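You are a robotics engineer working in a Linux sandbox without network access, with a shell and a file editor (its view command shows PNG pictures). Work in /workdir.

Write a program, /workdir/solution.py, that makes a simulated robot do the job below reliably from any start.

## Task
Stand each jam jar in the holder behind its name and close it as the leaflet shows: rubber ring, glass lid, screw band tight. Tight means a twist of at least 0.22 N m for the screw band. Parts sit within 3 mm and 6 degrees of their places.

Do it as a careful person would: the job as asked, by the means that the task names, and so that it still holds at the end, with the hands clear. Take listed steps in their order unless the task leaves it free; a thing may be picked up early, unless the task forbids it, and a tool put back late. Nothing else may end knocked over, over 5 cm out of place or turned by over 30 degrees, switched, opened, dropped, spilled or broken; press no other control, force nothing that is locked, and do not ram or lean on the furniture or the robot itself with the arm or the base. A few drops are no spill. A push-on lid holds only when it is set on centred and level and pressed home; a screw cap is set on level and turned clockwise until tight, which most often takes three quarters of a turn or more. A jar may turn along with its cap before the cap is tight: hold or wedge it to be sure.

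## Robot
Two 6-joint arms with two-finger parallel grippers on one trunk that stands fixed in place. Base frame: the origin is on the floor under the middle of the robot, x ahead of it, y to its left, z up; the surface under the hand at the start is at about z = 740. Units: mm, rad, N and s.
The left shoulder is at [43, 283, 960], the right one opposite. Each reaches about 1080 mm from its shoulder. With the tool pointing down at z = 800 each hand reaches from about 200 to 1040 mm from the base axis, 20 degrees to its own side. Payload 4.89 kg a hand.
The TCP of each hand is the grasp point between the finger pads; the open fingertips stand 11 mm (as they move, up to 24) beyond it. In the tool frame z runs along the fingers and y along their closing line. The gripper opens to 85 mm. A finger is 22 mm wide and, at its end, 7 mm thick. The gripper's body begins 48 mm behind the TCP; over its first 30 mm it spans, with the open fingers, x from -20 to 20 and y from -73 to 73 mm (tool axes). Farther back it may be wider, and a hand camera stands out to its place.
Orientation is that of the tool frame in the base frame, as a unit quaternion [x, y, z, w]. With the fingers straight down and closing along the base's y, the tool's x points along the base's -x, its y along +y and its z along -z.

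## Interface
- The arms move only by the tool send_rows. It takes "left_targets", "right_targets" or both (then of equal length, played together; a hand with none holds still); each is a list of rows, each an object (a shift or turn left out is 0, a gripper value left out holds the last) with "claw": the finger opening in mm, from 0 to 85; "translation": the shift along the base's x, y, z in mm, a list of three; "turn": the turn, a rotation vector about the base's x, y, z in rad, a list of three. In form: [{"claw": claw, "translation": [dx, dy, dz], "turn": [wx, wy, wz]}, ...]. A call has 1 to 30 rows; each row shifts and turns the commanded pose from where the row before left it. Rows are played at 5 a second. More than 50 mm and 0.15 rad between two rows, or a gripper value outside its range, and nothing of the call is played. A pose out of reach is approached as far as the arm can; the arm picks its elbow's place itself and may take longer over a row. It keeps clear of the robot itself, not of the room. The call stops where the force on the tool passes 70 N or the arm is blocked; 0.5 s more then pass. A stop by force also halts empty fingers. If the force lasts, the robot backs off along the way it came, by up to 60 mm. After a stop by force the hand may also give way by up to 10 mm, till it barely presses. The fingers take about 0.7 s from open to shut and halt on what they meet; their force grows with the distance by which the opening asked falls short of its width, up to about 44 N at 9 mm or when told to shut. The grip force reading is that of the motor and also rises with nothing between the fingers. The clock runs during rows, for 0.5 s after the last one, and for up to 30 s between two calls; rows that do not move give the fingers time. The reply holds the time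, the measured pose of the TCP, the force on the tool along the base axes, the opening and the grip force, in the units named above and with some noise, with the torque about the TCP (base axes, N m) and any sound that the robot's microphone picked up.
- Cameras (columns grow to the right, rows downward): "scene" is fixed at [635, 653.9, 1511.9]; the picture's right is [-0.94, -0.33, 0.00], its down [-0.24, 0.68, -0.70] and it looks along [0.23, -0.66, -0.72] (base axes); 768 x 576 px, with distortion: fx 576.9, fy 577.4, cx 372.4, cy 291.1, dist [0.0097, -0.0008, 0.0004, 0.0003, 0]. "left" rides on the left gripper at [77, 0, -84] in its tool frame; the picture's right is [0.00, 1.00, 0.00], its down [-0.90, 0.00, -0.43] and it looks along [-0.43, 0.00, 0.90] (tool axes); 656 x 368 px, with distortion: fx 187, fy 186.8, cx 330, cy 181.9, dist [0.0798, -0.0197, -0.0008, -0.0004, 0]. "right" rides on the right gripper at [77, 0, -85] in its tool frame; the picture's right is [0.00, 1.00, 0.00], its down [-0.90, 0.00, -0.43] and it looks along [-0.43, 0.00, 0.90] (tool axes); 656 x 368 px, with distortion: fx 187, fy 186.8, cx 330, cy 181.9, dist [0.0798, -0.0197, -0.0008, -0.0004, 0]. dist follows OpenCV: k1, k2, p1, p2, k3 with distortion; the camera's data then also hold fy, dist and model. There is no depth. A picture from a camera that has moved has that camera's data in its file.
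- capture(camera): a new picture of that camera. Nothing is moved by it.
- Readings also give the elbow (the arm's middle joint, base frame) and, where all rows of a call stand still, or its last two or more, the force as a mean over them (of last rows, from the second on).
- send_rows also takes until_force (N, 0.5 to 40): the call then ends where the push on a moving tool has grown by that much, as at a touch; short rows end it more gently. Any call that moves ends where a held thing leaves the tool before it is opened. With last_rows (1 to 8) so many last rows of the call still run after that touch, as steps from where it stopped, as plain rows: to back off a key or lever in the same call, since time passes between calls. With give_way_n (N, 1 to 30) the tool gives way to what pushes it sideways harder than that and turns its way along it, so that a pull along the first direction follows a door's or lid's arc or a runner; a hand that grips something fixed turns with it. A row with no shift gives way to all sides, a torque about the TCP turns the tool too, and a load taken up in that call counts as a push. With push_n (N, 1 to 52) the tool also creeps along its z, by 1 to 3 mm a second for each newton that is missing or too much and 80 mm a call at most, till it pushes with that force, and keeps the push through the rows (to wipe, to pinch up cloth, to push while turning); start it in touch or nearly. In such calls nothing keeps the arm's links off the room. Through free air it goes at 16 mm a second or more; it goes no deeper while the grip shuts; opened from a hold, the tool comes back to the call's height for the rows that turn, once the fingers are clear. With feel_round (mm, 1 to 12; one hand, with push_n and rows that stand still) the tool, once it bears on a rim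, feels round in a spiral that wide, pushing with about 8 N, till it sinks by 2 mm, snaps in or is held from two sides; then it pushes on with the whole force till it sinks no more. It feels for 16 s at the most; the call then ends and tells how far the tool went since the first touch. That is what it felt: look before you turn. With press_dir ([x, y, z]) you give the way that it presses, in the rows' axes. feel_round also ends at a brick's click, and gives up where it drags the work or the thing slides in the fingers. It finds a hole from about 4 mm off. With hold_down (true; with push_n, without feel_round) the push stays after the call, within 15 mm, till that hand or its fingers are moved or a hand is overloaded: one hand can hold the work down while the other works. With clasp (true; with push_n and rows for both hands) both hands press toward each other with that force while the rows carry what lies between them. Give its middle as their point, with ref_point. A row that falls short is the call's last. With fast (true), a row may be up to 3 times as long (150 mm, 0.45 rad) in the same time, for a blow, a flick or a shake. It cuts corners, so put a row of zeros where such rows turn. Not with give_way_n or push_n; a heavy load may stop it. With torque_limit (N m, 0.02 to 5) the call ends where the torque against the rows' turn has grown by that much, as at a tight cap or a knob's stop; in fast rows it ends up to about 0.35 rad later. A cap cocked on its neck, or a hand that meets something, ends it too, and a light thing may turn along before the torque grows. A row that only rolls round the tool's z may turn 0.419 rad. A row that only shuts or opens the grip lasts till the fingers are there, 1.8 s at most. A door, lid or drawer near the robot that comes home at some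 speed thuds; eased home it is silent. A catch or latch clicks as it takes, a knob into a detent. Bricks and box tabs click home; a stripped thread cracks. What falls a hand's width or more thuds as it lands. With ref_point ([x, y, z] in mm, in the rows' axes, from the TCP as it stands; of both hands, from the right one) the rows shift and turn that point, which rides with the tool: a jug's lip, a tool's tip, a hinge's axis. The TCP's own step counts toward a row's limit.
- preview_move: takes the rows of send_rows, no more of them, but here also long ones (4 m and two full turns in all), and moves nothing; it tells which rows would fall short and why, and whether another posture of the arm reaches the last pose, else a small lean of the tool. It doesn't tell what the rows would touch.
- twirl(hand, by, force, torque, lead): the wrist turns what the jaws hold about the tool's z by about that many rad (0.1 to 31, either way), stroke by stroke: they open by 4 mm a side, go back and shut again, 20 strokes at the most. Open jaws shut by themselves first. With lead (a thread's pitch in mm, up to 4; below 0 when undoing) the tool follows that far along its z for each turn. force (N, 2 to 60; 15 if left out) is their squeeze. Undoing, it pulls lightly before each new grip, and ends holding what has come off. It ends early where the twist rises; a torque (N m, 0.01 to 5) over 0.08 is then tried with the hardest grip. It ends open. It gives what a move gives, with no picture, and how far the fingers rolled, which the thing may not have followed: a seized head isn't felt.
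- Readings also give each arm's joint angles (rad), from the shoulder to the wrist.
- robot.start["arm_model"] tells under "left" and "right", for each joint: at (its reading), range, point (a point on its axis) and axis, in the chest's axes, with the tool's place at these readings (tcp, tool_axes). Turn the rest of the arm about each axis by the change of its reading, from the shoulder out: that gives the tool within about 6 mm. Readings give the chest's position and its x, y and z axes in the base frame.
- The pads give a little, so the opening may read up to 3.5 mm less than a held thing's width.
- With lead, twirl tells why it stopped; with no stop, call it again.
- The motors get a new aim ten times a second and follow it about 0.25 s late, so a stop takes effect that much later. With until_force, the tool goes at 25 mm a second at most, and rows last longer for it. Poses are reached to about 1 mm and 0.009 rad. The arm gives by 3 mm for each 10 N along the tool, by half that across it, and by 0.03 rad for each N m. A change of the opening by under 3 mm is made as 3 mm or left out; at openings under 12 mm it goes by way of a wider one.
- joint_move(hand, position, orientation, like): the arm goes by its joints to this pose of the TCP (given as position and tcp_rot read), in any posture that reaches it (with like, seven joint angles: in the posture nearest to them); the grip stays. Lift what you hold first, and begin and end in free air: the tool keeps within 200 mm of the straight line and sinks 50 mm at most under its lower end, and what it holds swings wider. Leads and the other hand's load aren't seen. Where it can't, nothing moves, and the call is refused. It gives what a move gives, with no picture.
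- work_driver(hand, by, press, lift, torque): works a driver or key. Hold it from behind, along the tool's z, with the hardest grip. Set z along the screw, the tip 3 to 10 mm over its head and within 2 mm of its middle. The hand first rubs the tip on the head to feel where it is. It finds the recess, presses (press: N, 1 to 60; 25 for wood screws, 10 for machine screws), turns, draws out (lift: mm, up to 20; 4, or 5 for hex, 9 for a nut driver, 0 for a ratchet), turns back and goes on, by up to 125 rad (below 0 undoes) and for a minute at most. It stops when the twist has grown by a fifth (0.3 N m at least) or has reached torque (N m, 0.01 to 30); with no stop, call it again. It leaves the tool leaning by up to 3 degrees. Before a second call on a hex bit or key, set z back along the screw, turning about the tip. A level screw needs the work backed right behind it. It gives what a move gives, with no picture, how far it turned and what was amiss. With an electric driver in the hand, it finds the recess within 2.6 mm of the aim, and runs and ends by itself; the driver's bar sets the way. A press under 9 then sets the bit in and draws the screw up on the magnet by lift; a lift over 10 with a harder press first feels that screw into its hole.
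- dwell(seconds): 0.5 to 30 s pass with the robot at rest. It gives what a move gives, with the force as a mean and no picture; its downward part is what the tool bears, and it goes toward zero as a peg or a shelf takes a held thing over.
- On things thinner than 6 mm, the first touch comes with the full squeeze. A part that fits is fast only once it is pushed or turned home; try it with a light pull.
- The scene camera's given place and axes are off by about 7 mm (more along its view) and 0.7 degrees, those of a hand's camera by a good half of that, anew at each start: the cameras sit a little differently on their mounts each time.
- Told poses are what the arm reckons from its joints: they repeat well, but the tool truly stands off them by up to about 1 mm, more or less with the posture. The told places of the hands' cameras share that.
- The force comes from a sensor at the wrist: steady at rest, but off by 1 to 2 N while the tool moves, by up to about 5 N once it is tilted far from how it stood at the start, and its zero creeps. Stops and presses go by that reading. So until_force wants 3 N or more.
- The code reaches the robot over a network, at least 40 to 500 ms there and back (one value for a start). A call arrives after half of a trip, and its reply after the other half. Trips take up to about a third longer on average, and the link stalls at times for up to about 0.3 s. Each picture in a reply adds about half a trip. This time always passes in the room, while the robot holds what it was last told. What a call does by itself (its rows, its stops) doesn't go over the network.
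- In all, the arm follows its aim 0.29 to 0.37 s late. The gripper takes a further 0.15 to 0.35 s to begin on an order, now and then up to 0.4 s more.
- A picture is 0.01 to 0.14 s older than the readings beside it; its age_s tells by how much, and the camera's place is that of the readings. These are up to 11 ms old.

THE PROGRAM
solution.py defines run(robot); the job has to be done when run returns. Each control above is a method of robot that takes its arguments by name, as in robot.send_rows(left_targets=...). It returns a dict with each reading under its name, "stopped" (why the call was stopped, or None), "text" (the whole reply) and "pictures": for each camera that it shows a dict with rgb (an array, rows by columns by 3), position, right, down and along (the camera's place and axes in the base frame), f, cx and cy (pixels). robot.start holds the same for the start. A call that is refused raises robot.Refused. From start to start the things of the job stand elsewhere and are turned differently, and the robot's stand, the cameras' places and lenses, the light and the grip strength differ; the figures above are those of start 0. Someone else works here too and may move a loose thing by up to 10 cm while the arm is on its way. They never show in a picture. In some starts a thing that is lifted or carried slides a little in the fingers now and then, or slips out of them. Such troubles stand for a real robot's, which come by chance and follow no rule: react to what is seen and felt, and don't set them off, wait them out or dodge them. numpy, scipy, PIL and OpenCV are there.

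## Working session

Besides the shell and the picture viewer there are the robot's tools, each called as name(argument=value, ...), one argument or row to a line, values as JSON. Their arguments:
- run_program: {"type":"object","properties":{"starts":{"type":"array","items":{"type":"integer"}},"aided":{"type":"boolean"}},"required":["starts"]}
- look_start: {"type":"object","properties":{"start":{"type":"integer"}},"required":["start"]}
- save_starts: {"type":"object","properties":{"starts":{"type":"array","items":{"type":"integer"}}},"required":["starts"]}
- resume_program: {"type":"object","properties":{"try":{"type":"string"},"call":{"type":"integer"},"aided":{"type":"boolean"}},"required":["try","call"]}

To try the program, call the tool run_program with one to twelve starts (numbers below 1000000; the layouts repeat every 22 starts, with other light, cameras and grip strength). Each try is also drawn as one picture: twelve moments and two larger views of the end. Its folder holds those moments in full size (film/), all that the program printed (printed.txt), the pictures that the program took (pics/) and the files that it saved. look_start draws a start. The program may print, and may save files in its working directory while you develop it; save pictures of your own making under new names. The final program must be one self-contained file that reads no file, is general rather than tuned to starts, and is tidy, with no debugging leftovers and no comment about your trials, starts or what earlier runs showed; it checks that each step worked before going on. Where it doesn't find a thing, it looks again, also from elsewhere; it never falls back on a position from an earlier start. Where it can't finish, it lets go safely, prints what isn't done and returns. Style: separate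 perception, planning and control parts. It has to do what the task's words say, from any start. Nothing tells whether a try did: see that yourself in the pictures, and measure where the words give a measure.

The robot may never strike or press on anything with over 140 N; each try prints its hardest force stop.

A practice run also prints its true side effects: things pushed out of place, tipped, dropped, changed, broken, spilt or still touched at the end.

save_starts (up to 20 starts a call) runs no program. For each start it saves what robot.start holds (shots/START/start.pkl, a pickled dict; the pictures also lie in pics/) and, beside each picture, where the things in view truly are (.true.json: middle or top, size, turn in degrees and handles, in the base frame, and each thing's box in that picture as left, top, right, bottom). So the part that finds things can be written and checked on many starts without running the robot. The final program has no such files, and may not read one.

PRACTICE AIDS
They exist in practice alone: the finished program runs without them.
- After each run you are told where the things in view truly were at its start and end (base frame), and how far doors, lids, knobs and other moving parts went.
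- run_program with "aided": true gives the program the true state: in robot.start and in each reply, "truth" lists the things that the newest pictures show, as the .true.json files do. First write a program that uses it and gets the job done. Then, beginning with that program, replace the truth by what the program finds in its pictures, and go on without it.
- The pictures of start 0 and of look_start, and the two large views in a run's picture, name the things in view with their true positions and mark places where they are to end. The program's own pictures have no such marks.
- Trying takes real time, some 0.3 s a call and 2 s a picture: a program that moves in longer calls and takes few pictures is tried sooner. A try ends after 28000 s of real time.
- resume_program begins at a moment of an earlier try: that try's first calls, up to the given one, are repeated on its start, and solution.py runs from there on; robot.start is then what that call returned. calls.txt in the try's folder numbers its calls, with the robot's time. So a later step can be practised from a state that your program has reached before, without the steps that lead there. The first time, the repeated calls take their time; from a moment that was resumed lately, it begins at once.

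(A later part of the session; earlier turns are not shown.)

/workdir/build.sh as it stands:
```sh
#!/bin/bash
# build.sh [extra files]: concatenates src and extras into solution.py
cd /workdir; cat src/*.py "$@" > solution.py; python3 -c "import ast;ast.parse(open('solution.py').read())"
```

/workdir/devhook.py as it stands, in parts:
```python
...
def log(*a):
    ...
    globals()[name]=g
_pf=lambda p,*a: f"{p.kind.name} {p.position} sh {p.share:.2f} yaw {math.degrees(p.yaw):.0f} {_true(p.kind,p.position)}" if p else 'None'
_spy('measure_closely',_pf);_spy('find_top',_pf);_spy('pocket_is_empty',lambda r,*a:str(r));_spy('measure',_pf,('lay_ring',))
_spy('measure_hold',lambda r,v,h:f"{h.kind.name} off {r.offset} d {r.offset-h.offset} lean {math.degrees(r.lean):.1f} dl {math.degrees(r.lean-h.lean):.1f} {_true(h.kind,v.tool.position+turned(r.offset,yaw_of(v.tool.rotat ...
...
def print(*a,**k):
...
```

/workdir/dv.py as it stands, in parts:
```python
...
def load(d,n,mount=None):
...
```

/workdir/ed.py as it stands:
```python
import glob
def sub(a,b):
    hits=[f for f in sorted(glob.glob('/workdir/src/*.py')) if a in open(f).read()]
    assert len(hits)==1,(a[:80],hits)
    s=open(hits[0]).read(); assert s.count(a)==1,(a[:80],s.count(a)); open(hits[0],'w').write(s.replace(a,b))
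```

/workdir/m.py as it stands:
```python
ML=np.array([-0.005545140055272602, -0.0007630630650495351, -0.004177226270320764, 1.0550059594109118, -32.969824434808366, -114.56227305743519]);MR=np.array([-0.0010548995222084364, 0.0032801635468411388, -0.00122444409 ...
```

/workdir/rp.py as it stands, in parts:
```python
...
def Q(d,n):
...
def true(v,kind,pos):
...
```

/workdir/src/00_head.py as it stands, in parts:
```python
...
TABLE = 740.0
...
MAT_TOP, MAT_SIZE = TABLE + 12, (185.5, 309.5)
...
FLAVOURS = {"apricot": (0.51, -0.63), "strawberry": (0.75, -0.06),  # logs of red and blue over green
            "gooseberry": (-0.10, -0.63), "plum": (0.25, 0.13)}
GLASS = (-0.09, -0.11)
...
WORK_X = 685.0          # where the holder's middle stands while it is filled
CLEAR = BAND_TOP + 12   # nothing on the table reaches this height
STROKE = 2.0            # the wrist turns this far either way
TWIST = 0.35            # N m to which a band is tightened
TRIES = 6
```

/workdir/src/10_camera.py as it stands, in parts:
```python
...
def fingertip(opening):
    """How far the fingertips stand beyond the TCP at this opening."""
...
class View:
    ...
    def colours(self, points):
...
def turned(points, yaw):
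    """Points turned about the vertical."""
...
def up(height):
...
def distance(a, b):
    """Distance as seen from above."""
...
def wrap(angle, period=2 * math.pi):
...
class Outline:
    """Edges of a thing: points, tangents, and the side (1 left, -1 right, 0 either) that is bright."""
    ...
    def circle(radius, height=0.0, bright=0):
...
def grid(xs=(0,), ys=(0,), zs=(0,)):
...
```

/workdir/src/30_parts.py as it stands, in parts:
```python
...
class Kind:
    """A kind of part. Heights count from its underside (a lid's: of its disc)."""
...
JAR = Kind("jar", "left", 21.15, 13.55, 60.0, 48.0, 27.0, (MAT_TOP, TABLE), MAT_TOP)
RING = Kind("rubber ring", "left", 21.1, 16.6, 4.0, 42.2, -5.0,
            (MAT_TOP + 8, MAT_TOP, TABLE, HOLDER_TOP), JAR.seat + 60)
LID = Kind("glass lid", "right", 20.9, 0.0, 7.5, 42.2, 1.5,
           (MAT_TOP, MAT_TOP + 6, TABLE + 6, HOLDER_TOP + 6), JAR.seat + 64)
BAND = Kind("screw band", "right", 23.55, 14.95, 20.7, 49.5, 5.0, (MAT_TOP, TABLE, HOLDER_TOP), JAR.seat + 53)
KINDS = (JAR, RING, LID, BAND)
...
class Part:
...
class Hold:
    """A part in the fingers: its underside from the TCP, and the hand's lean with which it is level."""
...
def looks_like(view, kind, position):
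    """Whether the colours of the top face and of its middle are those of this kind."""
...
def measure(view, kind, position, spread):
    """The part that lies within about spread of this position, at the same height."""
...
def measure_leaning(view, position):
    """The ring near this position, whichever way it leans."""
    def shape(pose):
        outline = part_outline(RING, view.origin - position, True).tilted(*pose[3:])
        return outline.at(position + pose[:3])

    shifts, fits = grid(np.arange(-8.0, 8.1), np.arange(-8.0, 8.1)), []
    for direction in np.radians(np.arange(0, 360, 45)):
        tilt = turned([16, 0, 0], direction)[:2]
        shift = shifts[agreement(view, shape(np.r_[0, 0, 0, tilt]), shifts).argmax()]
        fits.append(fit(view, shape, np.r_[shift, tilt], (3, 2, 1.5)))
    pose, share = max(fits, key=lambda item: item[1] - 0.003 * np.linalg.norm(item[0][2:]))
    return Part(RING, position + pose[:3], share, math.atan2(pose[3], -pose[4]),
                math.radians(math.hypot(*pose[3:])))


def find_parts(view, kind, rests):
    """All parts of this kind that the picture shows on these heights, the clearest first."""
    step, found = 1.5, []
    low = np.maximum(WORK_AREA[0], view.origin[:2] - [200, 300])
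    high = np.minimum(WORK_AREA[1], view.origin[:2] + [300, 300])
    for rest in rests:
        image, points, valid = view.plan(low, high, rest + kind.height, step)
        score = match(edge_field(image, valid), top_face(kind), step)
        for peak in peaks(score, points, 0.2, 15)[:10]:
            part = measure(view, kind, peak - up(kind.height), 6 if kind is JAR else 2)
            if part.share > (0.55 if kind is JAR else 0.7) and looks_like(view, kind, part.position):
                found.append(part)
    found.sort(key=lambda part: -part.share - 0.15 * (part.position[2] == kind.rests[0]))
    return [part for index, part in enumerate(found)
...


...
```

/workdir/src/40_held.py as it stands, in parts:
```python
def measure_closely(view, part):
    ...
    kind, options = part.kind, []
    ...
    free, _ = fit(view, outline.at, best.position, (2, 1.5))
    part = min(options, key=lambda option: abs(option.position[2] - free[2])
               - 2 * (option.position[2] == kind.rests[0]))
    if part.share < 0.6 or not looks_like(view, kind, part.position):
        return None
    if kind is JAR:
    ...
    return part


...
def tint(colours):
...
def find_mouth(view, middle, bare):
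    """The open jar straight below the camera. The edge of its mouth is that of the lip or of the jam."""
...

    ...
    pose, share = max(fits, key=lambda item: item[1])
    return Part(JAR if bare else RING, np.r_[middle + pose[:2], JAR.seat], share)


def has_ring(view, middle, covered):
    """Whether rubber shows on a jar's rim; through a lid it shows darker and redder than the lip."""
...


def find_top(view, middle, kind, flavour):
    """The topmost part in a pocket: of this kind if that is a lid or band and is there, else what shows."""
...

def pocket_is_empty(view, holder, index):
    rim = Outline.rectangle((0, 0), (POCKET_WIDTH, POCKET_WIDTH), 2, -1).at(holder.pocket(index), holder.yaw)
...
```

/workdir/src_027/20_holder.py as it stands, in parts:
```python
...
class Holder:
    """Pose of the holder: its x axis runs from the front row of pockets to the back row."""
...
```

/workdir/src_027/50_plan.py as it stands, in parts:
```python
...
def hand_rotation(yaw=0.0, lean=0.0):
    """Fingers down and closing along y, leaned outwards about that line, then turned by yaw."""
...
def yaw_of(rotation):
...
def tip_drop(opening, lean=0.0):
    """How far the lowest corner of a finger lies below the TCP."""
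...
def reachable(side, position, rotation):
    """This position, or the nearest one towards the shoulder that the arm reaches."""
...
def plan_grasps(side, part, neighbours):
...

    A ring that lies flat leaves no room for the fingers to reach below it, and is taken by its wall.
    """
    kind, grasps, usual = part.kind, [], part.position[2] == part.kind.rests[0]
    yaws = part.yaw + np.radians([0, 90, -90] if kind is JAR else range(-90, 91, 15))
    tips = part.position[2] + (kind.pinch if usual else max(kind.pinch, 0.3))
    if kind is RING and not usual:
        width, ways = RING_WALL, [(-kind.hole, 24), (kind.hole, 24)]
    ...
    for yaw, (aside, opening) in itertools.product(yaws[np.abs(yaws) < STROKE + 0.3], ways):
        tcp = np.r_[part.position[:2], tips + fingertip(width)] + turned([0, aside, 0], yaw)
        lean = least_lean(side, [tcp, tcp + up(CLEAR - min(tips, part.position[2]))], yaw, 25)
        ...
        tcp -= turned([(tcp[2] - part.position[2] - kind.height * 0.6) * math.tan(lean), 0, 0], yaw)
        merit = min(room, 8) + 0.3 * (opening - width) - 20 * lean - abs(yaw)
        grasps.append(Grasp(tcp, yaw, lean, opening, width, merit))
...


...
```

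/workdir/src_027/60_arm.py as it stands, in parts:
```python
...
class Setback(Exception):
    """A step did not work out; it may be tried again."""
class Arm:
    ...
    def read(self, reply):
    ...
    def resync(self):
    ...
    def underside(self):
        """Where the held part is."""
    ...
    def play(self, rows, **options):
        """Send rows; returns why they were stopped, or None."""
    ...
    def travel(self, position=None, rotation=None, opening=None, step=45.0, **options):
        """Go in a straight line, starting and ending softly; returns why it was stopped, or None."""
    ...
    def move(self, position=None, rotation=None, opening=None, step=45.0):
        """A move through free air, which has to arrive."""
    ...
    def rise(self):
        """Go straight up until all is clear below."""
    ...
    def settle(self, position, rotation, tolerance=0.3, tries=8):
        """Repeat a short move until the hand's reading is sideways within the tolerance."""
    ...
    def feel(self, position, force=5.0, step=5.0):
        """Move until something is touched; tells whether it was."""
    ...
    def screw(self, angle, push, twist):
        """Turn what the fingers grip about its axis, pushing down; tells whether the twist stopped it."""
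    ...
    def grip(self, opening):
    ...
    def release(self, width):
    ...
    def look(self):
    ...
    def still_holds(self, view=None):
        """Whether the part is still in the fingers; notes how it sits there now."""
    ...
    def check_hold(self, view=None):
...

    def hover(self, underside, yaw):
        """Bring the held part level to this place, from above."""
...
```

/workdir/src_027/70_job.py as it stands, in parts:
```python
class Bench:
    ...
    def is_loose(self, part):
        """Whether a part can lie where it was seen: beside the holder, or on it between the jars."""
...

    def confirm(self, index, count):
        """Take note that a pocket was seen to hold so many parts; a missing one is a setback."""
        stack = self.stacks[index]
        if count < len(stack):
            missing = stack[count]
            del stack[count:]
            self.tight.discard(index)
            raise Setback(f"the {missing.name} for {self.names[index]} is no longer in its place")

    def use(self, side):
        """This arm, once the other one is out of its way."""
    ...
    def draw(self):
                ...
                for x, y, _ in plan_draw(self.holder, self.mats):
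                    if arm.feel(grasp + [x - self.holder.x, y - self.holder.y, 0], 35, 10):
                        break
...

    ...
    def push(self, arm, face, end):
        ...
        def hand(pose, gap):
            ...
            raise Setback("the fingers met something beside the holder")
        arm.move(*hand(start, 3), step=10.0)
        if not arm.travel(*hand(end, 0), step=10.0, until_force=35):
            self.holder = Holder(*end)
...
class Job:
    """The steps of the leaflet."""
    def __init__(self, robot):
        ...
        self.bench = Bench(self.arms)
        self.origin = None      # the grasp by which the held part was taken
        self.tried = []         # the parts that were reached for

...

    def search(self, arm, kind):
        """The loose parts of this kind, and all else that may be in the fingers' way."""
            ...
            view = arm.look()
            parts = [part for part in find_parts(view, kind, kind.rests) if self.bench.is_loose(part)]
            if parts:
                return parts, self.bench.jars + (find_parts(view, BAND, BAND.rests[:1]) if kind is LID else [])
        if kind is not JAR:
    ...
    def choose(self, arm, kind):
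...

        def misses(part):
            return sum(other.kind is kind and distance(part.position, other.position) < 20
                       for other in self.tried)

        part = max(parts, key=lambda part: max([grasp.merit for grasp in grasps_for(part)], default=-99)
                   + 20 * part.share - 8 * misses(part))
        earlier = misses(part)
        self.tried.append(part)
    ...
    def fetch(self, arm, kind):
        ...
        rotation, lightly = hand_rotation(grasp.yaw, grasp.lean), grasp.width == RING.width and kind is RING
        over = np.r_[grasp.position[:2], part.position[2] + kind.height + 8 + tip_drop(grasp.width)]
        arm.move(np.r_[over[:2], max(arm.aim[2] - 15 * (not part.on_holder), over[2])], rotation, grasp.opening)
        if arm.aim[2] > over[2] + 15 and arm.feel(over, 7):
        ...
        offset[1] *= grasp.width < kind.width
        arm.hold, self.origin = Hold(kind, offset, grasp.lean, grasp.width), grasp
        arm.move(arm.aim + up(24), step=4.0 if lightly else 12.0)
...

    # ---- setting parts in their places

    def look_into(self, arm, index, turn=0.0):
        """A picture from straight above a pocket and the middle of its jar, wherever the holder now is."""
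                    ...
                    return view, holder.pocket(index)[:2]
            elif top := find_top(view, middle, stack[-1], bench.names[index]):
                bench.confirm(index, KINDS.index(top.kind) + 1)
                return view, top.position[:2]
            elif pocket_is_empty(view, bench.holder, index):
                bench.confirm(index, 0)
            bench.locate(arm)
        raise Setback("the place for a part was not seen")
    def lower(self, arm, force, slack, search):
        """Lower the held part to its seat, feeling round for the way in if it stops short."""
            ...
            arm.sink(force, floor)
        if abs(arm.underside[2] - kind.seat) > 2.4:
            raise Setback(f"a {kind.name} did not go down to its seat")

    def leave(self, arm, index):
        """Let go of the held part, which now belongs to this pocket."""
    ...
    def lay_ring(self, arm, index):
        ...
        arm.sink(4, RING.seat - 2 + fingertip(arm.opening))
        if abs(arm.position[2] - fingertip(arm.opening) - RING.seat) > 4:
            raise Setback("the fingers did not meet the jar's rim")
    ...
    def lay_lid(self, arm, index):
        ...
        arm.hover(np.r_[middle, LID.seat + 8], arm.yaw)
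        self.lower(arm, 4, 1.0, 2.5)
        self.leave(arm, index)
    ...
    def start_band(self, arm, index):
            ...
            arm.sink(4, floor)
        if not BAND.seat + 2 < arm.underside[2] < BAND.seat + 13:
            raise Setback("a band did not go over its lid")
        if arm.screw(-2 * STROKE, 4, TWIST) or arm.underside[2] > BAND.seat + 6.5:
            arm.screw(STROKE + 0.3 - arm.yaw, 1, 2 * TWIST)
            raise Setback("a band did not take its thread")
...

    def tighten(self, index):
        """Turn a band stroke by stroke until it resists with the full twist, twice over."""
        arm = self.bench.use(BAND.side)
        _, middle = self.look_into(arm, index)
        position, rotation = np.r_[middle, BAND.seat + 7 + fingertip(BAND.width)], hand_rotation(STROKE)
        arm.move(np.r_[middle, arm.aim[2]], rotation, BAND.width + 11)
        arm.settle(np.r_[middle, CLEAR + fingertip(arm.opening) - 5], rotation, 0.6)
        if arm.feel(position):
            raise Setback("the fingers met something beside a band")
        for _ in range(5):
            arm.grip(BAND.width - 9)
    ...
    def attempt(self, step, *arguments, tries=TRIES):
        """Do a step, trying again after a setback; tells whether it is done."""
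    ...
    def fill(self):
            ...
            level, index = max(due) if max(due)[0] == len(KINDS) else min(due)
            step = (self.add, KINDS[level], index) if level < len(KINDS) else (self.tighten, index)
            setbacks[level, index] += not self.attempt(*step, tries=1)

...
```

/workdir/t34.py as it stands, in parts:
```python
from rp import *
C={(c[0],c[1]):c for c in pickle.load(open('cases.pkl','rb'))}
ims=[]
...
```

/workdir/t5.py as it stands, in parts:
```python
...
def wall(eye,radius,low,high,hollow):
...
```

```bash
cd /workdir; python3 - <<'E'
from ed import sub
# ---- perception
sub("shifts, fits = grid(np.arange(-8.0, 8.1), np.arange(-8.0, 8.1)), []","shifts, fits = grid(np.arange(-15, 15.1, 1.5), np.arange(-15, 15.1, 1.5)), []")
sub('''            if part.share > (0.55 if kind is JAR else 0.7) and looks_like(view, kind, part.position):
''','''            least = 0.55 if kind is JAR else 0.4 if kind is RING and not part.on_holder else 0.7
            if part.share > least and looks_like(view, kind, part.position):
''')
sub('''    part = min(options, key=lambda option: abs(option.position[2] - free[2])
               - 2 * (option.position[2] == kind.rests[0]))
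    if part.share < 0.6 or''','''    seen, part = part, min(options, key=lambda option: abs(option.position[2] - free[2])
                           - 2 * (option.position[2] == kind.rests[0]))
    if kind is RING and part.share < 0.8 and not part.on_holder:
        leaning = measure_leaning(view, seen.position)
        if (leaning.share > max(part.share + 0.1, 0.65) and (leaning.slope > 0.15 or part.share < 0.6)
                and TABLE - 3 < leaning.position[2] < MAT_TOP + 14):
            return leaning
    if part.share < 0.6 or''')
sub("RING = Kind(\"rubber ring\", \"left\", 21.1, 16.6, 4.0, 42.2, -5.0,","RING = Kind(\"rubber ring\", \"left\", 21.1, 16.6, 4.0, 42.2, -5.5,")
s=open('src/40_held.py').read()
a=s.index('def has_ring');b=s.index('def pocket_is_empty')
s=s[:a]+'''def measure_seated(view, kind, middle):
    """The lid or band on the jar straight below the camera; a band may not be screwed down yet."""
    rises = np.arange(-1.25, 5.5 if kind is BAND else 0.5, 1.25)
    return max((measure(view, kind, np.r_[middle, kind.seat + rise], 3) for rise in rises),
               key=lambda part: part.share)


def ring_offset(view, middle):
    """How far the ring on a jar lies from the jar's middle."""
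    rough = measure(view, RING, np.r_[middle, RING.seat], 12)
    return measure(view, RING, rough.position, 2).position[:2] - middle


def has_ring(view, middle, lidded, expected):
    """Whether rubber shows on a jar's rim; through a lid it shows darker and redder than the lip.

    A rim that is white with glare tells nothing against what is expected.
    """
    height = LID.seat + 6 if lidded else RING.seat + RING.height
    rim, lip = (view.colours(Outline.circle(radius, height).points + [*middle, 0]) + 4 for radius in (19, 14.5))
    redness = rim[:, 0] / rim[:, 1]
    if lidded:
        shows = (np.median(rim[:, 1]) < 0.93 * np.median(lip[:, 1])
                 or np.median(redness) > 1.04 * np.median(lip[:, 0] / lip[:, 1]))
    else:
        shows = np.percentile(redness, 88 if expected else 50) > 1.3
    return bool(shows or (expected and np.median(rim.min(1)) > 220))


def read_pocket(view, middle, stack, flavour):
    """The parts in a pocket that should hold this stack, and the middle of the top one; None if unclear."""
    core = tint(view.colours(Outline.circle(6.0).points + [*middle, RING.seat]))
    lidded = bool(np.linalg.norm(core - GLASS) < np.linalg.norm(core - FLAVOURS[flavour]))
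    for kind in [BAND] * (BAND in stack) + [LID, BAND] * lidded + [JAR] * (not lidded):
        if kind is JAR:
            top = find_mouth(view, middle, not has_ring(view, middle, False, RING in stack))
        else:
            top = measure_seated(view, kind, middle)
        if top.share > 0.52 and distance(top.position, middle) < 4:
            middle = top.position[:2]
            ringed = RING in stack if kind is BAND else has_ring(view, middle, lidded, RING in stack)
            return [JAR] + [RING] * ringed + [LID] * lidded + [BAND] * (kind is BAND), middle
    return None


'''+s[b:]
s=s.replace("return Part(JAR if bare else RING, np.r_[middle + pose[:2], JAR.seat], share)","return Part(JAR, np.r_[middle + pose[:2], JAR.seat], share)")
open('src/40_held.py','w').write(s)
# ---- planning
sub('''    A ring that lies flat leaves no room for the fingers to reach below it, and is taken by its wall.
''','''    A ring that is off its peg leaves no room for the fingers below it, and is taken by its wall,
    where that is highest.
''')
sub('''    tips = part.position[2] + (kind.pinch if usual else max(kind.pinch, 0.3))
''','''    pinch = kind.pinch if usual else max(kind.pinch, 0.3)
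''')
sub('''        tcp = np.r_[part.position[:2], tips + fingertip(width)]''','''        rise = part.slope * aside * math.sin(part.yaw - yaw)
        tips = part.position[2] + pinch + rise
        tcp = np.r_[part.position[:2], tips + fingertip(width)]''')
sub("merit = min(room, 8) + 0.3 * (opening - width) - 20 * lean - abs(yaw)","merit = min(room, 8) + 0.3 * (opening - width) - 20 * lean - abs(yaw) + 3 * rise")
# ---- control
sub('''    def hover(self, underside, yaw):''','''    def rests_between(self, low, high):
        """Whether the held part's underside is between these heights; it may have slid in the fingers."""
        return low < self.underside[2] < high or (self.still_holds() and low < self.underside[2] < high)

    def hover(self, underside, yaw):''')
sub('''    def confirm(self, index, count):
        """Take note that a pocket was seen to hold so many parts; a missing one is a setback."""
        stack = self.stacks[index]
        if count < len(stack):
            missing = stack[count]
            del stack[count:]
            self.tight.discard(index)
            raise Setback(f"the {missing.name} for {self.names[index]} is no longer in its place")
''','''    def confirm(self, index, parts):
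        """Take note of the parts that a pocket was seen to hold; any surprise is a setback."""
        if parts != self.stacks[index]:
            self.stacks[index] = parts
            self.tight.discard(index)
            listed = ", ".join(kind.name for kind in parts) or "nothing"
            raise Setback(f"the pocket for {self.names[index]} now holds {listed}")
''')
sub('''            elif top := find_top(view, middle, stack[-1], bench.names[index]):
                bench.confirm(index, KINDS.index(top.kind) + 1)
                return view, top.position[:2]
            elif pocket_is_empty(view, bench.holder, index):
                bench.confirm(index, 0)
''','''            elif seen := read_pocket(view, middle, stack, bench.names[index]):
                bench.confirm(index, seen[0])
                return view, seen[1]
            elif pocket_is_empty(view, bench.holder, index):
                bench.confirm(index, [])
''')
sub("arm.feel(grasp + [x - self.holder.x, y - self.holder.y, 0], 35, 10)","arm.feel(grasp + [x - self.holder.x, y - self.holder.y, 0], 35, 1.5 * SLIDE)")
sub("        if not arm.travel(*hand(end, 0), step=10.0, until_force=35):","        if not arm.travel(*hand(end, 0), step=SLIDE, until_force=30):")
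sub('''        arm.move(*hand(start, 3), step=10.0)
''','')
sub("TRIES = 6","SLIDE = 1.8             # mm a row: pushed faster, the holder judders on the table\nTRIES = 8")
sub('''        self.origin = None      # the grasp by which the held part was taken
''','''        self.spares = {}        # for each kind, a free place to set one down, and the hand's yaw there
''')
sub('''            parts = [part for part in find_parts(view, kind, kind.rests) if self.bench.is_loose(part)]
''','''            parts = [part for part in find_parts(view, kind, kind.rests)
                     if self.bench.is_loose(part) and (part.share > 0.7 or self.misses(part) < 2)]
''')
sub('''        def misses(part):
            return sum(other.kind is kind and distance(part.position, other.position) < 20
                       for other in self.tried)

''','')
sub('''    def search(self, arm, kind):''','''    def misses(self, part):
        """How often a part was reached for at this place before."""
        return sum(other.kind is part.kind and distance(part.position, other.position) < 20
                   for other in self.tried)

    def search(self, arm, kind):''')
sub("8 * misses(part))\n        earlier = misses(part)","8 * self.misses(part))\n        earlier = self.misses(part)")
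sub('''        over = np.r_[grasp.position[:2], part.position[2] + kind.height + 8 + tip_drop(grasp.width)]
''','''        top = part.position[2] + kind.height + part.slope * kind.radius
        over = np.r_[grasp.position[:2], top + 8 + tip_drop(grasp.width)]
''')
a=open('src/70_job.py').read()
i=a.index("        arm.hold, self.origin = Hold(");j=a.index("    # ---- setting parts in their places")
a=a[:i]+'''        arm.hold, self.spares[kind] = Hold(kind, offset, grasp.lean, grasp.width), (part.position, grasp.yaw)
        arm.move(arm.aim + up(24), step=4.0 if lightly else 12.0)
        if part.slope:
            self.spares[kind] = np.array([WORK_X - 10, self.bench.holder.y + arm.sign * 175, TABLE]), 0.0
            raise Setback(f"a leaning {kind.name} has to be laid flat first")
        arm.check_hold()

    def put_back(self, arm):
        """Set down what is held. A ring that is not seen in the fingers may still hang there askew."""
        (place, yaw), held = self.spares[arm.hold.kind], arm.still_holds()
        if held or arm.hold.kind is RING:
            arm.rise()
            above = np.r_[place[:2], arm.aim[2]] - turned([*arm.hold.offset[:2], 0], yaw)
            place = place + reachable(arm.side, above, hand_rotation(yaw, arm.hold.lean)) - above
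            arm.hover(place + up(14), yaw)
        if held:
            arm.feel(arm.aim - up(14), 4, 2)
        arm.release(arm.hold.width)

'''+a[j:]
open('src/70_job.py','w').write(a)
sub('''        if abs(arm.underside[2] - kind.seat) > 2.4:
''','''        if not arm.rests_between(kind.seat - 2.4, kind.seat + 2.4):
''')
a=open('src/70_job.py').read()
i=a.index("        if abs(arm.position[2] - fingertip(arm.opening) - RING.seat) > 4:");j=a.index("        self.lower(arm, 4, 1.0, 2.5)")
a=a[:i]+'''        if arm.position[2] - fingertip(arm.opening) > RING.seat + 4.5:
            raise Setback("the fingers did not get down to the jar's rim")
        self.leave(arm, index)
        self.centre_ring(arm, index)

    def centre_ring(self, arm, index):
        """Shut the fingers on the jar's neck, which lines up a ring that sticks out, until it is centred."""
        for _ in range(3):
            view, middle = self.look_into(arm, index)
            off = ring_offset(view, middle)
            if np.linalg.norm(off) < 0.7:
                return
            rotation = hand_rotation(wrap(math.atan2(off[1], off[0]) + math.pi / 2, math.pi))
            position = np.r_[middle, RING.seat - 4 + fingertip(RING.width)]
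            arm.move(np.r_[middle, arm.aim[2]], rotation, min(RING.width + 12 + 2 * np.linalg.norm(off), 78))
            arm.settle(position + up(14), rotation, 0.6)
            if not arm.feel(position):
                arm.grip(RING.width - 3)
                arm.release(RING.width)

    def lay_lid(self, arm, index):
        """Set the held lid with its plug into the jar's mouth."""
        view, middle = self.look_into(arm, index)
        if np.linalg.norm(ring_offset(view, middle)) > 2:
            self.put_back(arm)
            self.centre_ring(arm, index)
            raise Setback("a ring had shifted on its jar")
        arm.hover(np.r_[middle, LID.seat + 8], arm.yaw)
'''+a[j:]
open('src/70_job.py','w').write(a)
sub('''        if not BAND.seat + 2 < arm.underside[2] < BAND.seat + 13:
''','''        if not arm.rests_between(BAND.seat + 1, BAND.seat + 13):
''')
sub('''        if arm.screw(-2 * STROKE, 4, TWIST) or arm.underside[2] > BAND.seat + 6.5:
''','''        if arm.screw(-2 * STROKE, 4, TWIST) or not arm.rests_between(BAND.seat - 2, BAND.seat + 6.5):
''')
sub('''    def tighten(self, index):
        """Turn a band stroke by stroke until it resists with the full twist, twice over."""
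        arm = self.bench.use(BAND.side)
        _, middle = self.look_into(arm, index)
        position, rotation = np.r_[middle, BAND.seat + 7 + fingertip(BAND.width)], hand_rotation(STROKE)
        arm.move(np.r_[middle, arm.aim[2]], rotation, BAND.width + 11)
        arm.settle(np.r_[middle, CLEAR + fingertip(arm.opening) - 5], rotation, 0.6)
        if arm.feel(position):
            raise Setback("the fingers met something beside a band")
''','''    def reach_round(self, index, yaw):
        """Bring the open fingers down round the lid or band on a jar; returns the arm that is there."""
        kind = self.bench.stacks[index][-1]
        arm = self.bench.use(kind.side)
        _, middle = self.look_into(arm, index)
        arm.move(np.r_[middle, arm.aim[2]], hand_rotation(yaw), kind.width + 11)
        arm.settle(np.r_[middle, CLEAR + fingertip(arm.opening) - 2], hand_rotation(yaw), 0.6)
        if arm.feel(np.r_[middle, kind.seat + kind.pinch + 2 * (kind is BAND) + fingertip(kind.width)]):
            raise Setback(f"the fingers met something beside a {kind.name}")
        return arm

    def take_off(self, index):
        """Take the lid or band off a jar on which a part is missing below it."""
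        kind = self.bench.stacks[index][-1]
        arm = self.reach_round(index, -STROKE if kind is BAND else 0.0)
        arm.grip(kind.width - 8)
        if kind is BAND:
            arm.screw(2 * STROKE + 0.3, 1, 2 * TWIST)
        self.bench.stacks[index].pop()
        arm.hold = Hold(kind, up(-kind.pinch - fingertip(kind.width)), 0.0, kind.width)
        arm.rise()
        self.put_back(arm)

    def tighten(self, index):
        """Turn a band stroke by stroke until it resists with the full twist, twice over."""
        arm = self.reach_round(index, STROKE)
        position, rotation = arm.aim, arm.aim_rotation
''')
sub('''            step = (self.add, KINDS[level], index) if level < len(KINDS) else (self.tighten, index)
''','''            if self.bench.stacks[index] != list(KINDS[:level]):
                step = self.take_off, index
            else:
                step = (self.add, KINDS[level], index) if level < len(KINDS) else (self.tighten, index)
''')
E
sed -i "s/_spy('find_top',_pf);/_spy('read_pocket',lambda r,v,m,st,f:f\"{[k.name[-4:] for k in r[0]]} {r[1]} {_true(r[0][-1],np.r_[r[1],r[0][-1].seat])}\" if r else 'None');_spy('ring_offset',lambda r,*a:str(r));/; s/;_spy('measure',_pf,('lay_ring',))//" devhook.py
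sed -i 's/yaw {math.degrees(p.yaw):.0f} {_true/yaw {math.degrees(p.yaw):.0f} slope {math.degrees(p.slope):.0f} {_true/' devhook.py
cat > t33.py <<'E'
from rp import *
from collections import defaultdict
C=pickle.load(open('cases.pkl','rb'));R=defaultdict(list);K={'ring':RING,'lid':LID,'band':BAND}
for d,n,c,fl,st,nt,by in C:
    if by=='screw_band' and d.startswith('025'): continue
    v=Q(d,n);ks=[k for k,z in st]
    if by=='tighten' and 'band' not in ks: ks+=['band']
    want=[JAR]+[K[k] for k in dict.fromkeys(ks)]
    exps=[want,list(KINDS[:max(KINDS.index(want[-1]),1)]),list(KINDS[:KINDS.index(want[-1])+2])]
    for e in exps:
        r=read_pocket(v,c,e,fl)
        if r is None or r[0]!=want or distance(r[1],c)>1.8: print('X',d,n,by,ks,fl,'exp',len(e),r and ([k.name for k in r[0]],r[1]-c))
    if want[-1] in(LID,BAND):
        for k in(LID,BAND): R[want[-1].name,k.name].append(measure_seated(v,k,c).share)
    else:
        R[want[-1].name,'band'].append(measure_seated(v,BAND,c).share)
        if want[-1] is RING and by=='lay_lid': R['off','lid'].append(np.linalg.norm(ring_offset(v,r[1])))
for k,x in sorted(R.items()): print(k,len(x),np.percentile(x,[0,3,50,97,100]))
E
time python3 t33.py | tail -30
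```

```text
X 027_start15 702 start_band ['ring', 'lid'] gooseberry exp 4 (['jar', 'rubber ring', 'glass lid', 'screw band'], array([0.12, 0.57]))
X 027_start15 748 start_band ['ring', 'lid'] plum exp 4 (['jar', 'rubber ring', 'glass lid', 'screw band'], array([-0.01,  0.81]))
X 027_start15 789 start_band ['ring', 'lid'] apricot exp 4 (['jar', 'rubber ring', 'glass lid', 'screw band'], array([-0.  ,  0.07]))
X 027_start3 485 lay_lid ['ring', 'lid'] gooseberry exp 4 (['jar', 'rubber ring', 'glass lid', 'screw band'], array([0.67, 0.58]))
X 027_start3 695 lay_lid ['ring', 'lid'] apricot exp 4 (['jar', 'rubber ring', 'glass lid', 'screw band'], array([0.87, 1.01]))
X 027_start3 711 start_band ['ring', 'lid'] gooseberry exp 4 (['jar', 'rubber ring', 'glass lid', 'screw band'], array([ 0.21, -0.29]))
X 027_start3 752 start_band ['ring', 'lid'] apricot exp 4 (['jar', 'rubber ring', 'glass lid', 'screw band'], array([0.25, 1.65]))
X 027_start4 444 lay_lid ['ring', 'lid'] gooseberry exp 4 (['jar', 'rubber ring', 'glass lid', 'screw band'], array([-0.69, -0.09]))
X 027_start4 469 lay_lid ['ring', 'lid'] plum exp 4 (['jar', 'rubber ring', 'glass lid', 'screw band'], array([-0.9 ,  0.32]))
X 027_start4 492 lay_lid ['ring', 'lid'] apricot exp 4 (['jar', 'rubber ring', 'glass lid', 'screw band'], array([-1.32, -0.16]))
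X 027_start4 523 lay_lid ['ring', 'lid'] strawberry exp 4 (['jar', 'rubber ring', 'glass lid', 'screw band'], array([-0.03,  0.78]))
X 027_start4 538 start_band ['ring', 'lid'] gooseberry exp 4 (['jar', 'rubber ring', 'glass lid', 'screw band'], array([-0.85, -0.14]))
X 027_start4 578 start_band ['ring', 'lid'] plum exp 4 (['jar', 'rubber ring', 'glass lid', 'screw band'], array([-1.07,  0.44]))
X 027_start4 618 start_band ['ring', 'lid'] apricot exp 4 (['jar', 'rubber ring', 'glass lid', 'screw band'], array([-1.44,  0.25]))
X 027_start4 658 start_band ['ring', 'lid'] strawberry exp 4 (['jar', 'rubber ring', 'glass lid', 'screw band'], array([-0.29,  0.64]))
X 027_start7 369 lay_lid ['ring', 'lid'] gooseberry exp 4 (['jar', 'rubber ring', 'glass lid', 'screw band'], array([1.21, 1.12]))
X 027_start7 395 lay_lid ['ring', 'lid'] plum exp 4 (['jar', 'rubber ring', 'glass lid', 'screw band'], array([0.57, 0.64]))
X 027_start7 422 lay_lid ['ring', 'lid'] apricot exp 4 (['jar', 'rubber ring', 'glass lid', 'screw band'], array([0.76, 1.4 ]))
X 027_start7 449 lay_lid ['ring', 'lid'] strawberry exp 4 (['jar', 'rubber ring', 'glass lid', 'screw band'], array([0.02, 0.7 ]))
X 027_start7 470 start_band ['ring', 'lid'] gooseberry exp 4 (['jar', 'rubber ring', 'glass lid', 'screw band'], array([1.02, 1.34]))
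X 027_start7 516 start_band ['ring', 'lid'] plum exp 4 (['jar', 'rubber ring', 'glass lid', 'screw band'], array([0.05, 1.07]))
X 027_start7 558 start_band ['ring', 'lid'] apricot exp 4 (['jar', 'rubber ring', 'glass lid', 'screw band'], array([0.13, 1.66]))
X 027_start7 604 start_band ['ring', 'lid'] strawberry exp 4 (['jar', 'rubber ring', 'glass lid', 'screw band'], array([0.11, 1.11]))
('glass lid', 'glass lid') 54 [0.76 0.79 0.89 0.96 0.98]
('glass lid', 'screw band') 54 [0.33 0.54 0.6  0.67 0.69]
('jar', 'band') 124 [0.37 0.38 0.48 0.57 0.58]
('off', 'lid') 39 [0.02 0.11 0.4  2.5  2.99]
('rubber ring', 'band') 91 [0.4  0.47 0.59 0.67 0.7 ]
('screw band', 'glass lid') 24 [0.29 0.31 0.39 0.48 0.52]
('screw band', 'screw band') 24 [0.71 0.71 0.79 0.86 0.88]
real	0m54.175s
user	0m52.242s
sys	0m1.908s
```

```bash
cd /workdir; python3 - <<'E'
a=open('src/40_held.py').read()
i=a.index("    for kind in [BAND] * (BAND in stack)");j=a.index("def pocket_is_empty")
a=a[:i]+'''    if lidded or BAND in stack:
        top = max((measure_seated(view, kind, middle) for kind in [BAND] + [LID] * lidded),
                  key=lambda part: part.share)
    else:
        top = find_mouth(view, middle, not has_ring(view, middle, False, RING in stack))
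    if top.share < 0.55 or distance(top.position, middle) > 4:
        return None
    middle = top.position[:2]
    ringed = RING in stack if top.kind is BAND else has_ring(view, middle, lidded, RING in stack)
    return [JAR] + [RING] * ringed + [LID] * lidded + [BAND] * (top.kind is BAND), middle


'''+a[j:]
open('src/40_held.py','w').write(a)
E
python3 - <<'E'
import re
s=open('/workdir/t33.py').read()
s=s.replace("R['off','lid'].append(np.linalg.norm(ring_offset(v,r[1])))","o=ring_offset(v,r[1]);R['off','lid'].append(np.linalg.norm(o));np.linalg.norm(o)>1.2 and print('off',d,n,st,o,true(v,RING,np.r_[c,812])[0][:2]-c,true(v,RING,np.r_[c,812])[1]['tilt'])")
open('/workdir/t33.py','w').write(s)
E
python3 t33.py | tail -22 | cut -c1-200
```

```text
off 027_start3 536 [('ring', 814.0), ('ring', 818.0)] [-1.37 -0.71] [0. 0.] 0
off 027_start3 565 [('ring', 814.0), ('ring', 818.0)] [-2.22 -0.29] [-1.  0.] 0
off 027_start3 597 [('ring', 814.0), ('ring', 818.0)] [-2.53  0.21] [-1.  1.] 0
off 027_start3 632 [('ring', 814.0), ('ring', 818.0)] [-2.89 -0.77] [0. 0.] 0
off 027_start3 659 [('ring', 814.0), ('ring', 818.0)] [-1.53  0.05] [-1.  0.] 0
('glass lid', 'glass lid') 54 [0.76 0.79 0.89 0.96 0.98]
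('glass lid', 'screw band') 54 [0.33 0.54 0.6  0.67 0.69]
('jar', 'band') 124 [0.37 0.38 0.48 0.57 0.58]
('off', 'lid') 39 [0.02 0.11 0.4  2.5  2.99]
('rubber ring', 'band') 91 [0.4  0.47 0.59 0.67 0.7 ]
('screw band', 'glass lid') 24 [0.29 0.31 0.39 0.48 0.52]
('screw band', 'screw band') 24 [0.71 0.71 0.79 0.86 0.88]
```

```bash
cd /workdir
head -1 exp7.py > exp9.py; cat >> exp9.py <<'E'
def run(robot):
    J=Job(robot);b=J.bench;L=J.arms['left'];R=J.arms['right'];L.mount=ML;R.mount=MR
    b.holder=Holder(699.4,-4.6,0.);b.names=['gooseberry','plum','apricot','strawberry'];b.stacks=[[JAR] for _ in range(4)]
    def show(tag):
        R.look();t=min([t for t in robot.truth if 'band' in t['name']],key=lambda t:distance(t['centre'],R.position))
        j=min([t for t in robot.truth if 'jam jar' in t['name']],key=lambda t:distance(t['centre'],R.position))
        log('!!',tag,'hand %.1f'%math.degrees(yaw_of(R.rotation)),'Mz',robot.state['right_moment'][2],'w',R.opening,'band',t['yaw'],t['centre'][2],'jar',j['yaw'],j['centre'])
    def steps(n,a,tag):
        for k in range(n):
            R.play([{'turn':[0,0,a]}]+[{'translation':[0,0,0]}]*3);show(tag)
        R.resync()
    def regrip(pos,yaw):
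        R.release(BAND.width);R.settle(pos,hand_rotation(yaw),0.6);R.grip(BAND.width-9)
    for i in range(3): J.attempt(J.add,RING,i,tries=3)
    for i in range(3): J.attempt(J.add,LID,i,tries=3)
    for i in range(3):
        if not J.attempt(J.add,BAND,i,tries=3): continue
        J.reach_round(i,STROKE);pos=R.aim;R.grip(BAND.width-9);R.screw(-2*STROKE,4,TWIST);regrip(pos,STROKE);show('start')
        if i==0:
            R.screw(-1.0,4,TWIST);show('pre');steps(16,-0.06,'fwd');regrip(pos,0.);show('regrip');steps(10,0.06,'back')
        if i==1:
            R.screw(-2*STROKE,4,TWIST);show('stop');regrip(pos,0.);show('regrip');R.screw(-0.6,4,TWIST);show('stop2');regrip(pos,0.);show('regrip');steps(10,0.06,'back')
        if i==2:
            R.release(BAND.width)
            rep=robot.twirl(hand='right',by=6,force=30,torque=0.35,lead=3);R.read(rep);R.resync();show('twirl')
            rep=robot.twirl(hand='right',by=2,force=60,torque=0.5,lead=3);R.read(rep);R.resync();show('twirl2')
            regrip(pos,0.);show('regrip');steps(10,0.06,'back')
        R.release(BAND.width);R.rise()
E
./build.sh exp9.py devhook.py
```

```text
Traceback (most recent call last):
  File "<string>", line 1, in <module>
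    import ast;ast.parse(open('solution.py').read())
               ~~~~~~~~~^^^^^^^^^^^^^^^^^^^^^^^^^^^^
    return compile(source, filename, mode, flags,
                   _feature_version=feature_version, optimize=optimize)
  File "<unknown>", line 1518
    def run(robot):
    ^^^
IndentationError: expected an indented block after function definition on line 1517
```

resume_program(
  try="021_start1",
  call=175,
  aided=true,
)

```text
start 1: the program crashed; ended at 326 s after 0 calls; force stops 0; side effects: none; picture: runs/029_start1/film.png
truly, at the start (base frame, mm): marble jar holder middle [906.0, 11.0, 755.0], turned -89.0 degrees; strawberry jam jar middle [935.0, 239.0, 783.0], turned -86.0 degrees; apricot jam jar middle [942.0, 159.0, 783.0], turned -86.0 degrees; plum jam jar middle [923.0, 398.0, 783.0], turned -86.0 degrees; gooseberry jam jar middle [929.0, 318.0, 783.0], turned -86.0 degrees; rubber ring middle [841.0, 392.0, 762.0], turned -86.0 degrees; rubber ring middle [848.0, 312.0, 762.0], turned -86.0 degrees; rubber ring middle [854.0, 232.0, 762.0], turned -86.0 degrees; rubber ring middle [860.0, 153.0, 762.0], turned -86.0 degrees; glass lid middle [795.0, -175.0, 753.0], turned -74.0 degrees; glass lid middle [816.0, -252.0, 753.0], turned -74.0 degrees; glass lid middle [838.0, -329.0, 753.0], turned -74.0 degrees; glass lid middle [860.0, -406.0, 753.0], turned -74.0 degrees; screw band middle [874.0, -153.0, 762.0], turned -164.0 degrees; screw band middle [895.0, -230.0, 762.0], turned -164.0 degrees; screw band middle [917.0, -307.0, 762.0], turned -164.0 degrees
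truly, at the end (base frame, mm): marble jar holder middle [699.0, -4.0, 755.0], turned -90.0 degrees; strawberry jam jar middle [749.0, 37.0, 783.0], turned -90.0 degrees; apricot jam jar middle [750.0, -45.0, 783.0], turned -90.0 degrees; plum jam jar middle [669.0, 37.0, 783.0], turned -87.0 degrees; gooseberry jam jar middle [670.0, -46.0, 783.0], turned -89.0 degrees; rubber ring middle [841.0, 392.0, 762.0], turned -86.0 degrees; rubber ring middle [847.0, 312.0, 762.0], turned -86.0 degrees; rubber ring middle [854.0, 232.0, 762.0], turned -86.0 degrees; rubber ring middle [860.0, 153.0, 762.0], turned -86.0 degrees; glass lid middle [795.0, -175.0, 753.0], turned -74.0 degrees; glass lid middle [816.0, -252.0, 753.0], turned -74.0 degrees; glass lid middle [838.0, -329.0, 753.0], turned -74.0 degrees; glass lid middle [860.0, -406.0, 753.0], turned -74.0 degrees; screw band middle [874.0, -153.0, 762.0], turned -164.0 degrees; screw band middle [895.0, -230.0, 762.0], turned -164.0 degrees; screw band middle [917.0, -307.0, 762.0], turned -164.0 degrees
Traceback (most recent call last):
  File "solution.py", line 1518
    def run(robot):
    ^^^
IndentationError: expected an indented block after function definition on line 1517
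```

```bash
cd /workdir; sed -i 1d exp9.py; ./build.sh m.py exp9.py devhook.py && echo ok
```

```text
ok
```

resume_program(
  try="021_start1",
  call=175,
  aided=true,
)

```text
start 1: the program ran to its end; ended at 1069 s after 434 calls; force stops 0; side effects: none; picture: runs/030_start1/film.png
truly, at the start (base frame, mm): marble jar holder middle [906.0, 11.0, 755.0], turned -89.0 degrees; strawberry jam jar middle [935.0, 239.0, 783.0], turned -86.0 degrees; apricot jam jar middle [942.0, 159.0, 783.0], turned -86.0 degrees; plum jam jar middle [923.0, 398.0, 783.0], turned -86.0 degrees; gooseberry jam jar middle [929.0, 318.0, 783.0], turned -86.0 degrees; rubber ring middle [841.0, 392.0, 762.0], turned -86.0 degrees; rubber ring middle [848.0, 312.0, 762.0], turned -86.0 degrees; rubber ring middle [854.0, 232.0, 762.0], turned -86.0 degrees; rubber ring middle [860.0, 153.0, 762.0], turned -86.0 degrees; glass lid middle [795.0, -175.0, 753.0], turned -74.0 degrees; glass lid middle [816.0, -252.0, 753.0], turned -74.0 degrees; glass lid middle [838.0, -329.0, 753.0], turned -74.0 degrees; glass lid middle [860.0, -406.0, 753.0], turned -74.0 degrees; screw band middle [874.0, -153.0, 762.0], turned -164.0 degrees; screw band middle [895.0, -230.0, 762.0], turned -164.0 degrees; screw band middle [917.0, -307.0, 762.0], turned -164.0 degrees
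truly, at the end (base frame, mm): marble jar holder middle [699.0, -4.0, 755.0], turned -90.0 degrees; strawberry jam jar middle [749.0, 37.0, 783.0], turned -90.0 degrees; apricot jam jar middle [750.0, -45.0, 783.0], turned -87.0 degrees; plum jam jar middle [669.0, 37.0, 783.0], turned -87.0 degrees; gooseberry jam jar middle [670.0, -45.0, 783.0], turned -87.0 degrees; rubber ring middle [670.0, -45.0, 814.0], turned -83.0 degrees; rubber ring middle [847.0, 312.0, 762.0], turned -86.0 degrees; rubber ring middle [750.0, -45.0, 814.0], turned -81.0 degrees; rubber ring middle [669.0, 37.0, 814.0], turned -84.0 degrees; glass lid middle [750.0, -45.0, 817.0], turned -70.0 degrees; glass lid middle [669.0, 36.0, 817.0], turned -72.0 degrees; glass lid middle [670.0, -46.0, 817.0], turned -73.0 degrees; glass lid middle [859.0, -406.0, 753.0], turned -74.0 degrees; screw band middle [750.0, -45.0, 815.0], turned 139.0 degrees; screw band middle [670.0, -45.0, 815.0], turned 139.0 degrees; screw band middle [669.0, 37.0, 815.0], turned 141.0 degrees
```

```bash
cd /workdir; grep "^!!" runs/030_start1/log.txt | cut -c1-110; grep "^#.* r run<run" runs/030_start1/log.txt | grep -i "twist\|roll\|turn" | cut -c1-600 | head -3
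```

```text
!! start hand 114.4 Mz 0.01 w 50.0 band -148.0 816.0 jar -92.0 [669.0, -45.0, 783.0]
!! pre hand 57.2 Mz 0.05 w 50.0 band 155.0 816.0 jar -92.0 [669.0, -45.0, 783.0]
!! fwd hand 53.7 Mz 0.03 w 50.0 band 151.0 816.0 jar -93.0 [669.0, -45.0, 783.0]
!! fwd hand 50.6 Mz 0.05 w 50.0 band 148.0 815.0 jar -93.0 [669.0, -45.0, 783.0]
!! fwd hand 47.0 Mz 0.03 w 50.0 band 145.0 815.0 jar -93.0 [669.0, -45.0, 783.0]
!! fwd hand 43.5 Mz 0.02 w 50.0 band 141.0 815.0 jar -93.0 [669.0, -45.0, 783.0]
!! fwd hand 40.1 Mz 0.03 w 50.0 band 138.0 815.0 jar -93.0 [669.0, -45.0, 783.0]
!! fwd hand 36.6 Mz 0.04 w 50.0 band 134.0 815.0 jar -93.0 [669.0, -45.0, 783.0]
!! fwd hand 33.1 Mz 0.05 w 50.0 band 131.0 815.0 jar -93.0 [669.0, -45.0, 783.0]
!! fwd hand 29.8 Mz 0.08 w 50.0 band 127.0 815.0 jar -93.0 [669.0, -45.0, 783.0]
!! fwd hand 26.6 Mz 0.18 w 50.0 band 124.0 815.0 jar -93.0 [669.0, -45.0, 783.0]
!! fwd hand 23.0 Mz 0.12 w 49.2 band 124.0 815.0 jar -93.0 [669.0, -45.0, 783.0]
!! fwd hand 19.5 Mz 0.19 w 48.8 band 124.0 815.0 jar -93.0 [669.0, -45.0, 783.0]
!! fwd hand 16.7 Mz 0.44 w 48.8 band 121.0 815.0 jar -93.0 [669.0, -45.0, 783.0]
!! fwd hand 13.6 Mz 0.58 w 48.8 band 119.0 815.0 jar -93.0 [669.0, -45.0, 783.0]
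!! fwd hand 10.6 Mz 0.72 w 48.8 band 116.0 815.0 jar -93.0 [669.0, -45.0, 783.0]
!! fwd hand 6.8 Mz 0.7 w 49.2 band 115.0 815.0 jar -93.0 [669.0, -45.0, 783.0]
!! fwd hand 3.3 Mz 0.63 w 49.6 band 114.0 815.0 jar -93.0 [669.0, -45.0, 783.0]
!! regrip hand 0.0 Mz 0.0 w 50.0 band 114.0 815.0 jar -93.0 [669.0, -45.0, 783.0]
!! back hand 3.2 Mz 0.0 w 50.0 band 117.0 815.0 jar -89.0 [669.0, -46.0, 783.0]
!! back hand 6.1 Mz -0.24 w 50.0 band 120.0 815.0 jar -87.0 [669.0, -45.0, 783.0]
!! back hand 9.8 Mz -0.2 w 49.6 band 120.0 815.0 jar -87.0 [669.0, -45.0, 783.0]
!! back hand 13.4 Mz -0.02 w 48.8 band 120.0 815.0 jar -87.0 [669.0, -45.0, 783.0]
!! back hand 15.7 Mz -0.62 w 48.8 band 121.0 815.0 jar -87.0 [669.0, -45.0, 783.0]
!! back hand 19.6 Mz -0.5 w 48.8 band 124.0 815.0 jar -87.0 [669.0, -45.0, 783.0]
!! back hand 23.8 Mz -0.2 w 48.8 band 129.0 815.0 jar -87.0 [669.0, -45.0, 783.0]
!! back hand 27.0 Mz -0.08 w 48.8 band 132.0 815.0 jar -87.0 [669.0, -45.0, 783.0]
!! back hand 30.6 Mz -0.04 w 48.8 band 135.0 815.0 jar -87.0 [669.0, -45.0, 783.0]
!! back hand 34.2 Mz -0.02 w 48.8 band 139.0 815.0 jar -87.0 [669.0, -45.0, 783.0]
!! start hand 114.7 Mz -0.01 w 50.0 band -148.0 816.0 jar -92.0 [669.0, 36.0, 783.0]
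!! stop hand 12.9 Mz -0.07 w 49.2 band 120.0 815.0 jar -89.0 [670.0, 36.0, 783.0]
!! regrip hand -0.0 Mz 0.0 w 50.4 band 120.0 815.0 jar -89.0 [670.0, 36.0, 783.0]
!! stop2 hand -13.8 Mz -0.24 w 50.0 band 121.0 815.0 jar -87.0 [669.0, 37.0, 783.0]
!! regrip hand 0.1 Mz -0.01 w 50.4 band 121.0 815.0 jar -87.0 [669.0, 37.0, 783.0]
!! back hand 3.1 Mz -0.3 w 50.4 band 122.0 815.0 jar -87.0 [669.0, 37.0, 783.0]
!! back hand 6.7 Mz -0.24 w 50.0 band 122.0 815.0 jar -87.0 [669.0, 37.0, 783.0]
!! back hand 10.2 Mz -0.18 w 50.0 band 123.0 815.0 jar -87.0 [669.0, 37.0, 783.0]
!! back hand 13.8 Mz -0.09 w 49.2 band 123.0 815.0 jar -87.0 [669.0, 37.0, 783.0]
!! back hand 16.8 Mz -0.26 w 48.8 band 123.0 815.0 jar -87.0 [669.0, 37.0, 783.0]
!! back hand 20.3 Mz -0.18 w 48.8 band 127.0 815.0 jar -87.0 [669.0, 37.0, 783.0]
!! back hand 24.0 Mz -0.07 w 48.8 band 130.0 815.0 jar -87.0 [669.0, 37.0, 783.0]
!! back hand 27.7 Mz -0.04 w 48.8 band 134.0 815.0 jar -87.0 [669.0, 37.0, 783.0]
!! back hand 31.2 Mz -0.01 w 48.8 band 137.0 815.0 jar -87.0 [669.0, 37.0, 783.0]
!! back hand 34.6 Mz -0.03 w 48.8 band 141.0 815.0 jar -87.0 [669.0, 37.0, 783.0]
!! start hand 114.6 Mz -0.01 w 50.0 band -148.0 816.0 jar -92.0 [750.0, -45.0, 783.0]
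!! twirl hand 8.5 Mz 0.0 w 73.5 band 120.0 815.0 jar -90.0 [749.0, -45.0, 783.0]
!! twirl2 hand -9.5 Mz 0.01 w 73.9 band 118.0 815.0 jar -91.0 [750.0, -45.0, 783.0]
!! regrip hand -0.2 Mz -0.01 w 50.4 band 118.0 815.0 jar -91.0 [750.0, -45.0, 783.0]
!! back hand 3.0 Mz -0.03 w 50.4 band 122.0 815.0 jar -88.0 [750.0, -45.0, 783.0]
!! back hand 6.2 Mz -0.3 w 50.4 band 123.0 815.0 jar -87.0 [750.0, -45.0, 783.0]
!! back hand 9.4 Mz -0.25 w 50.0 band 123.0 815.0 jar -87.0 [750.0, -45.0, 783.0]
!! back hand 13.0 Mz -0.15 w 49.6 band 124.0 815.0 jar -87.0 [750.0, -45.0, 783.0]
!! back hand 16.6 Mz -0.09 w 49.2 band 124.0 815.0 jar -87.0 [750.0, -45.0, 783.0]
!! back hand 19.5 Mz -0.55 w 48.8 band 125.0 815.0 jar -87.0 [750.0, -45.0, 783.0]
!! back hand 23.5 Mz -0.21 w 48.8 band 129.0 815.0 jar -87.0 [750.0, -45.0, 783.0]
!! back hand 27.1 Mz -0.08 w 48.8 band 133.0 815.0 jar -87.0 [750.0, -45.0, 783.0]
!! back hand 30.4 Mz -0.05 w 48.8 band 136.0 815.0 jar -87.0 [750.0, -45.0, 783.0]
!! back hand 34.1 Mz -0.02 w 48.8 band 140.0 815.0 jar -87.0 [750.0, -45.0, 783.0]
#405 t1022.3 r run<run<<module> [749.0, -45.1, 831.7] [8.5, -0.5, -0.0] F [-0.2, -1.4, 0.8] Mz 0.0 w 73.5 0.1 fingers rolled: 1.518 strokes: 3 stopped: the twist at the wrist rose to the torque asked for
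#407 t1038.2 r run<run<<module> [749.1, -45.0, 831.9] [-9.5, -0.5, 0.0] F [-0.4, -1.4, 0.6] Mz 0.01 w 73.9 0.0 fingers rolled: 0.105 strokes: 2 stopped: the twist at the wrist rose to the torque asked for
```

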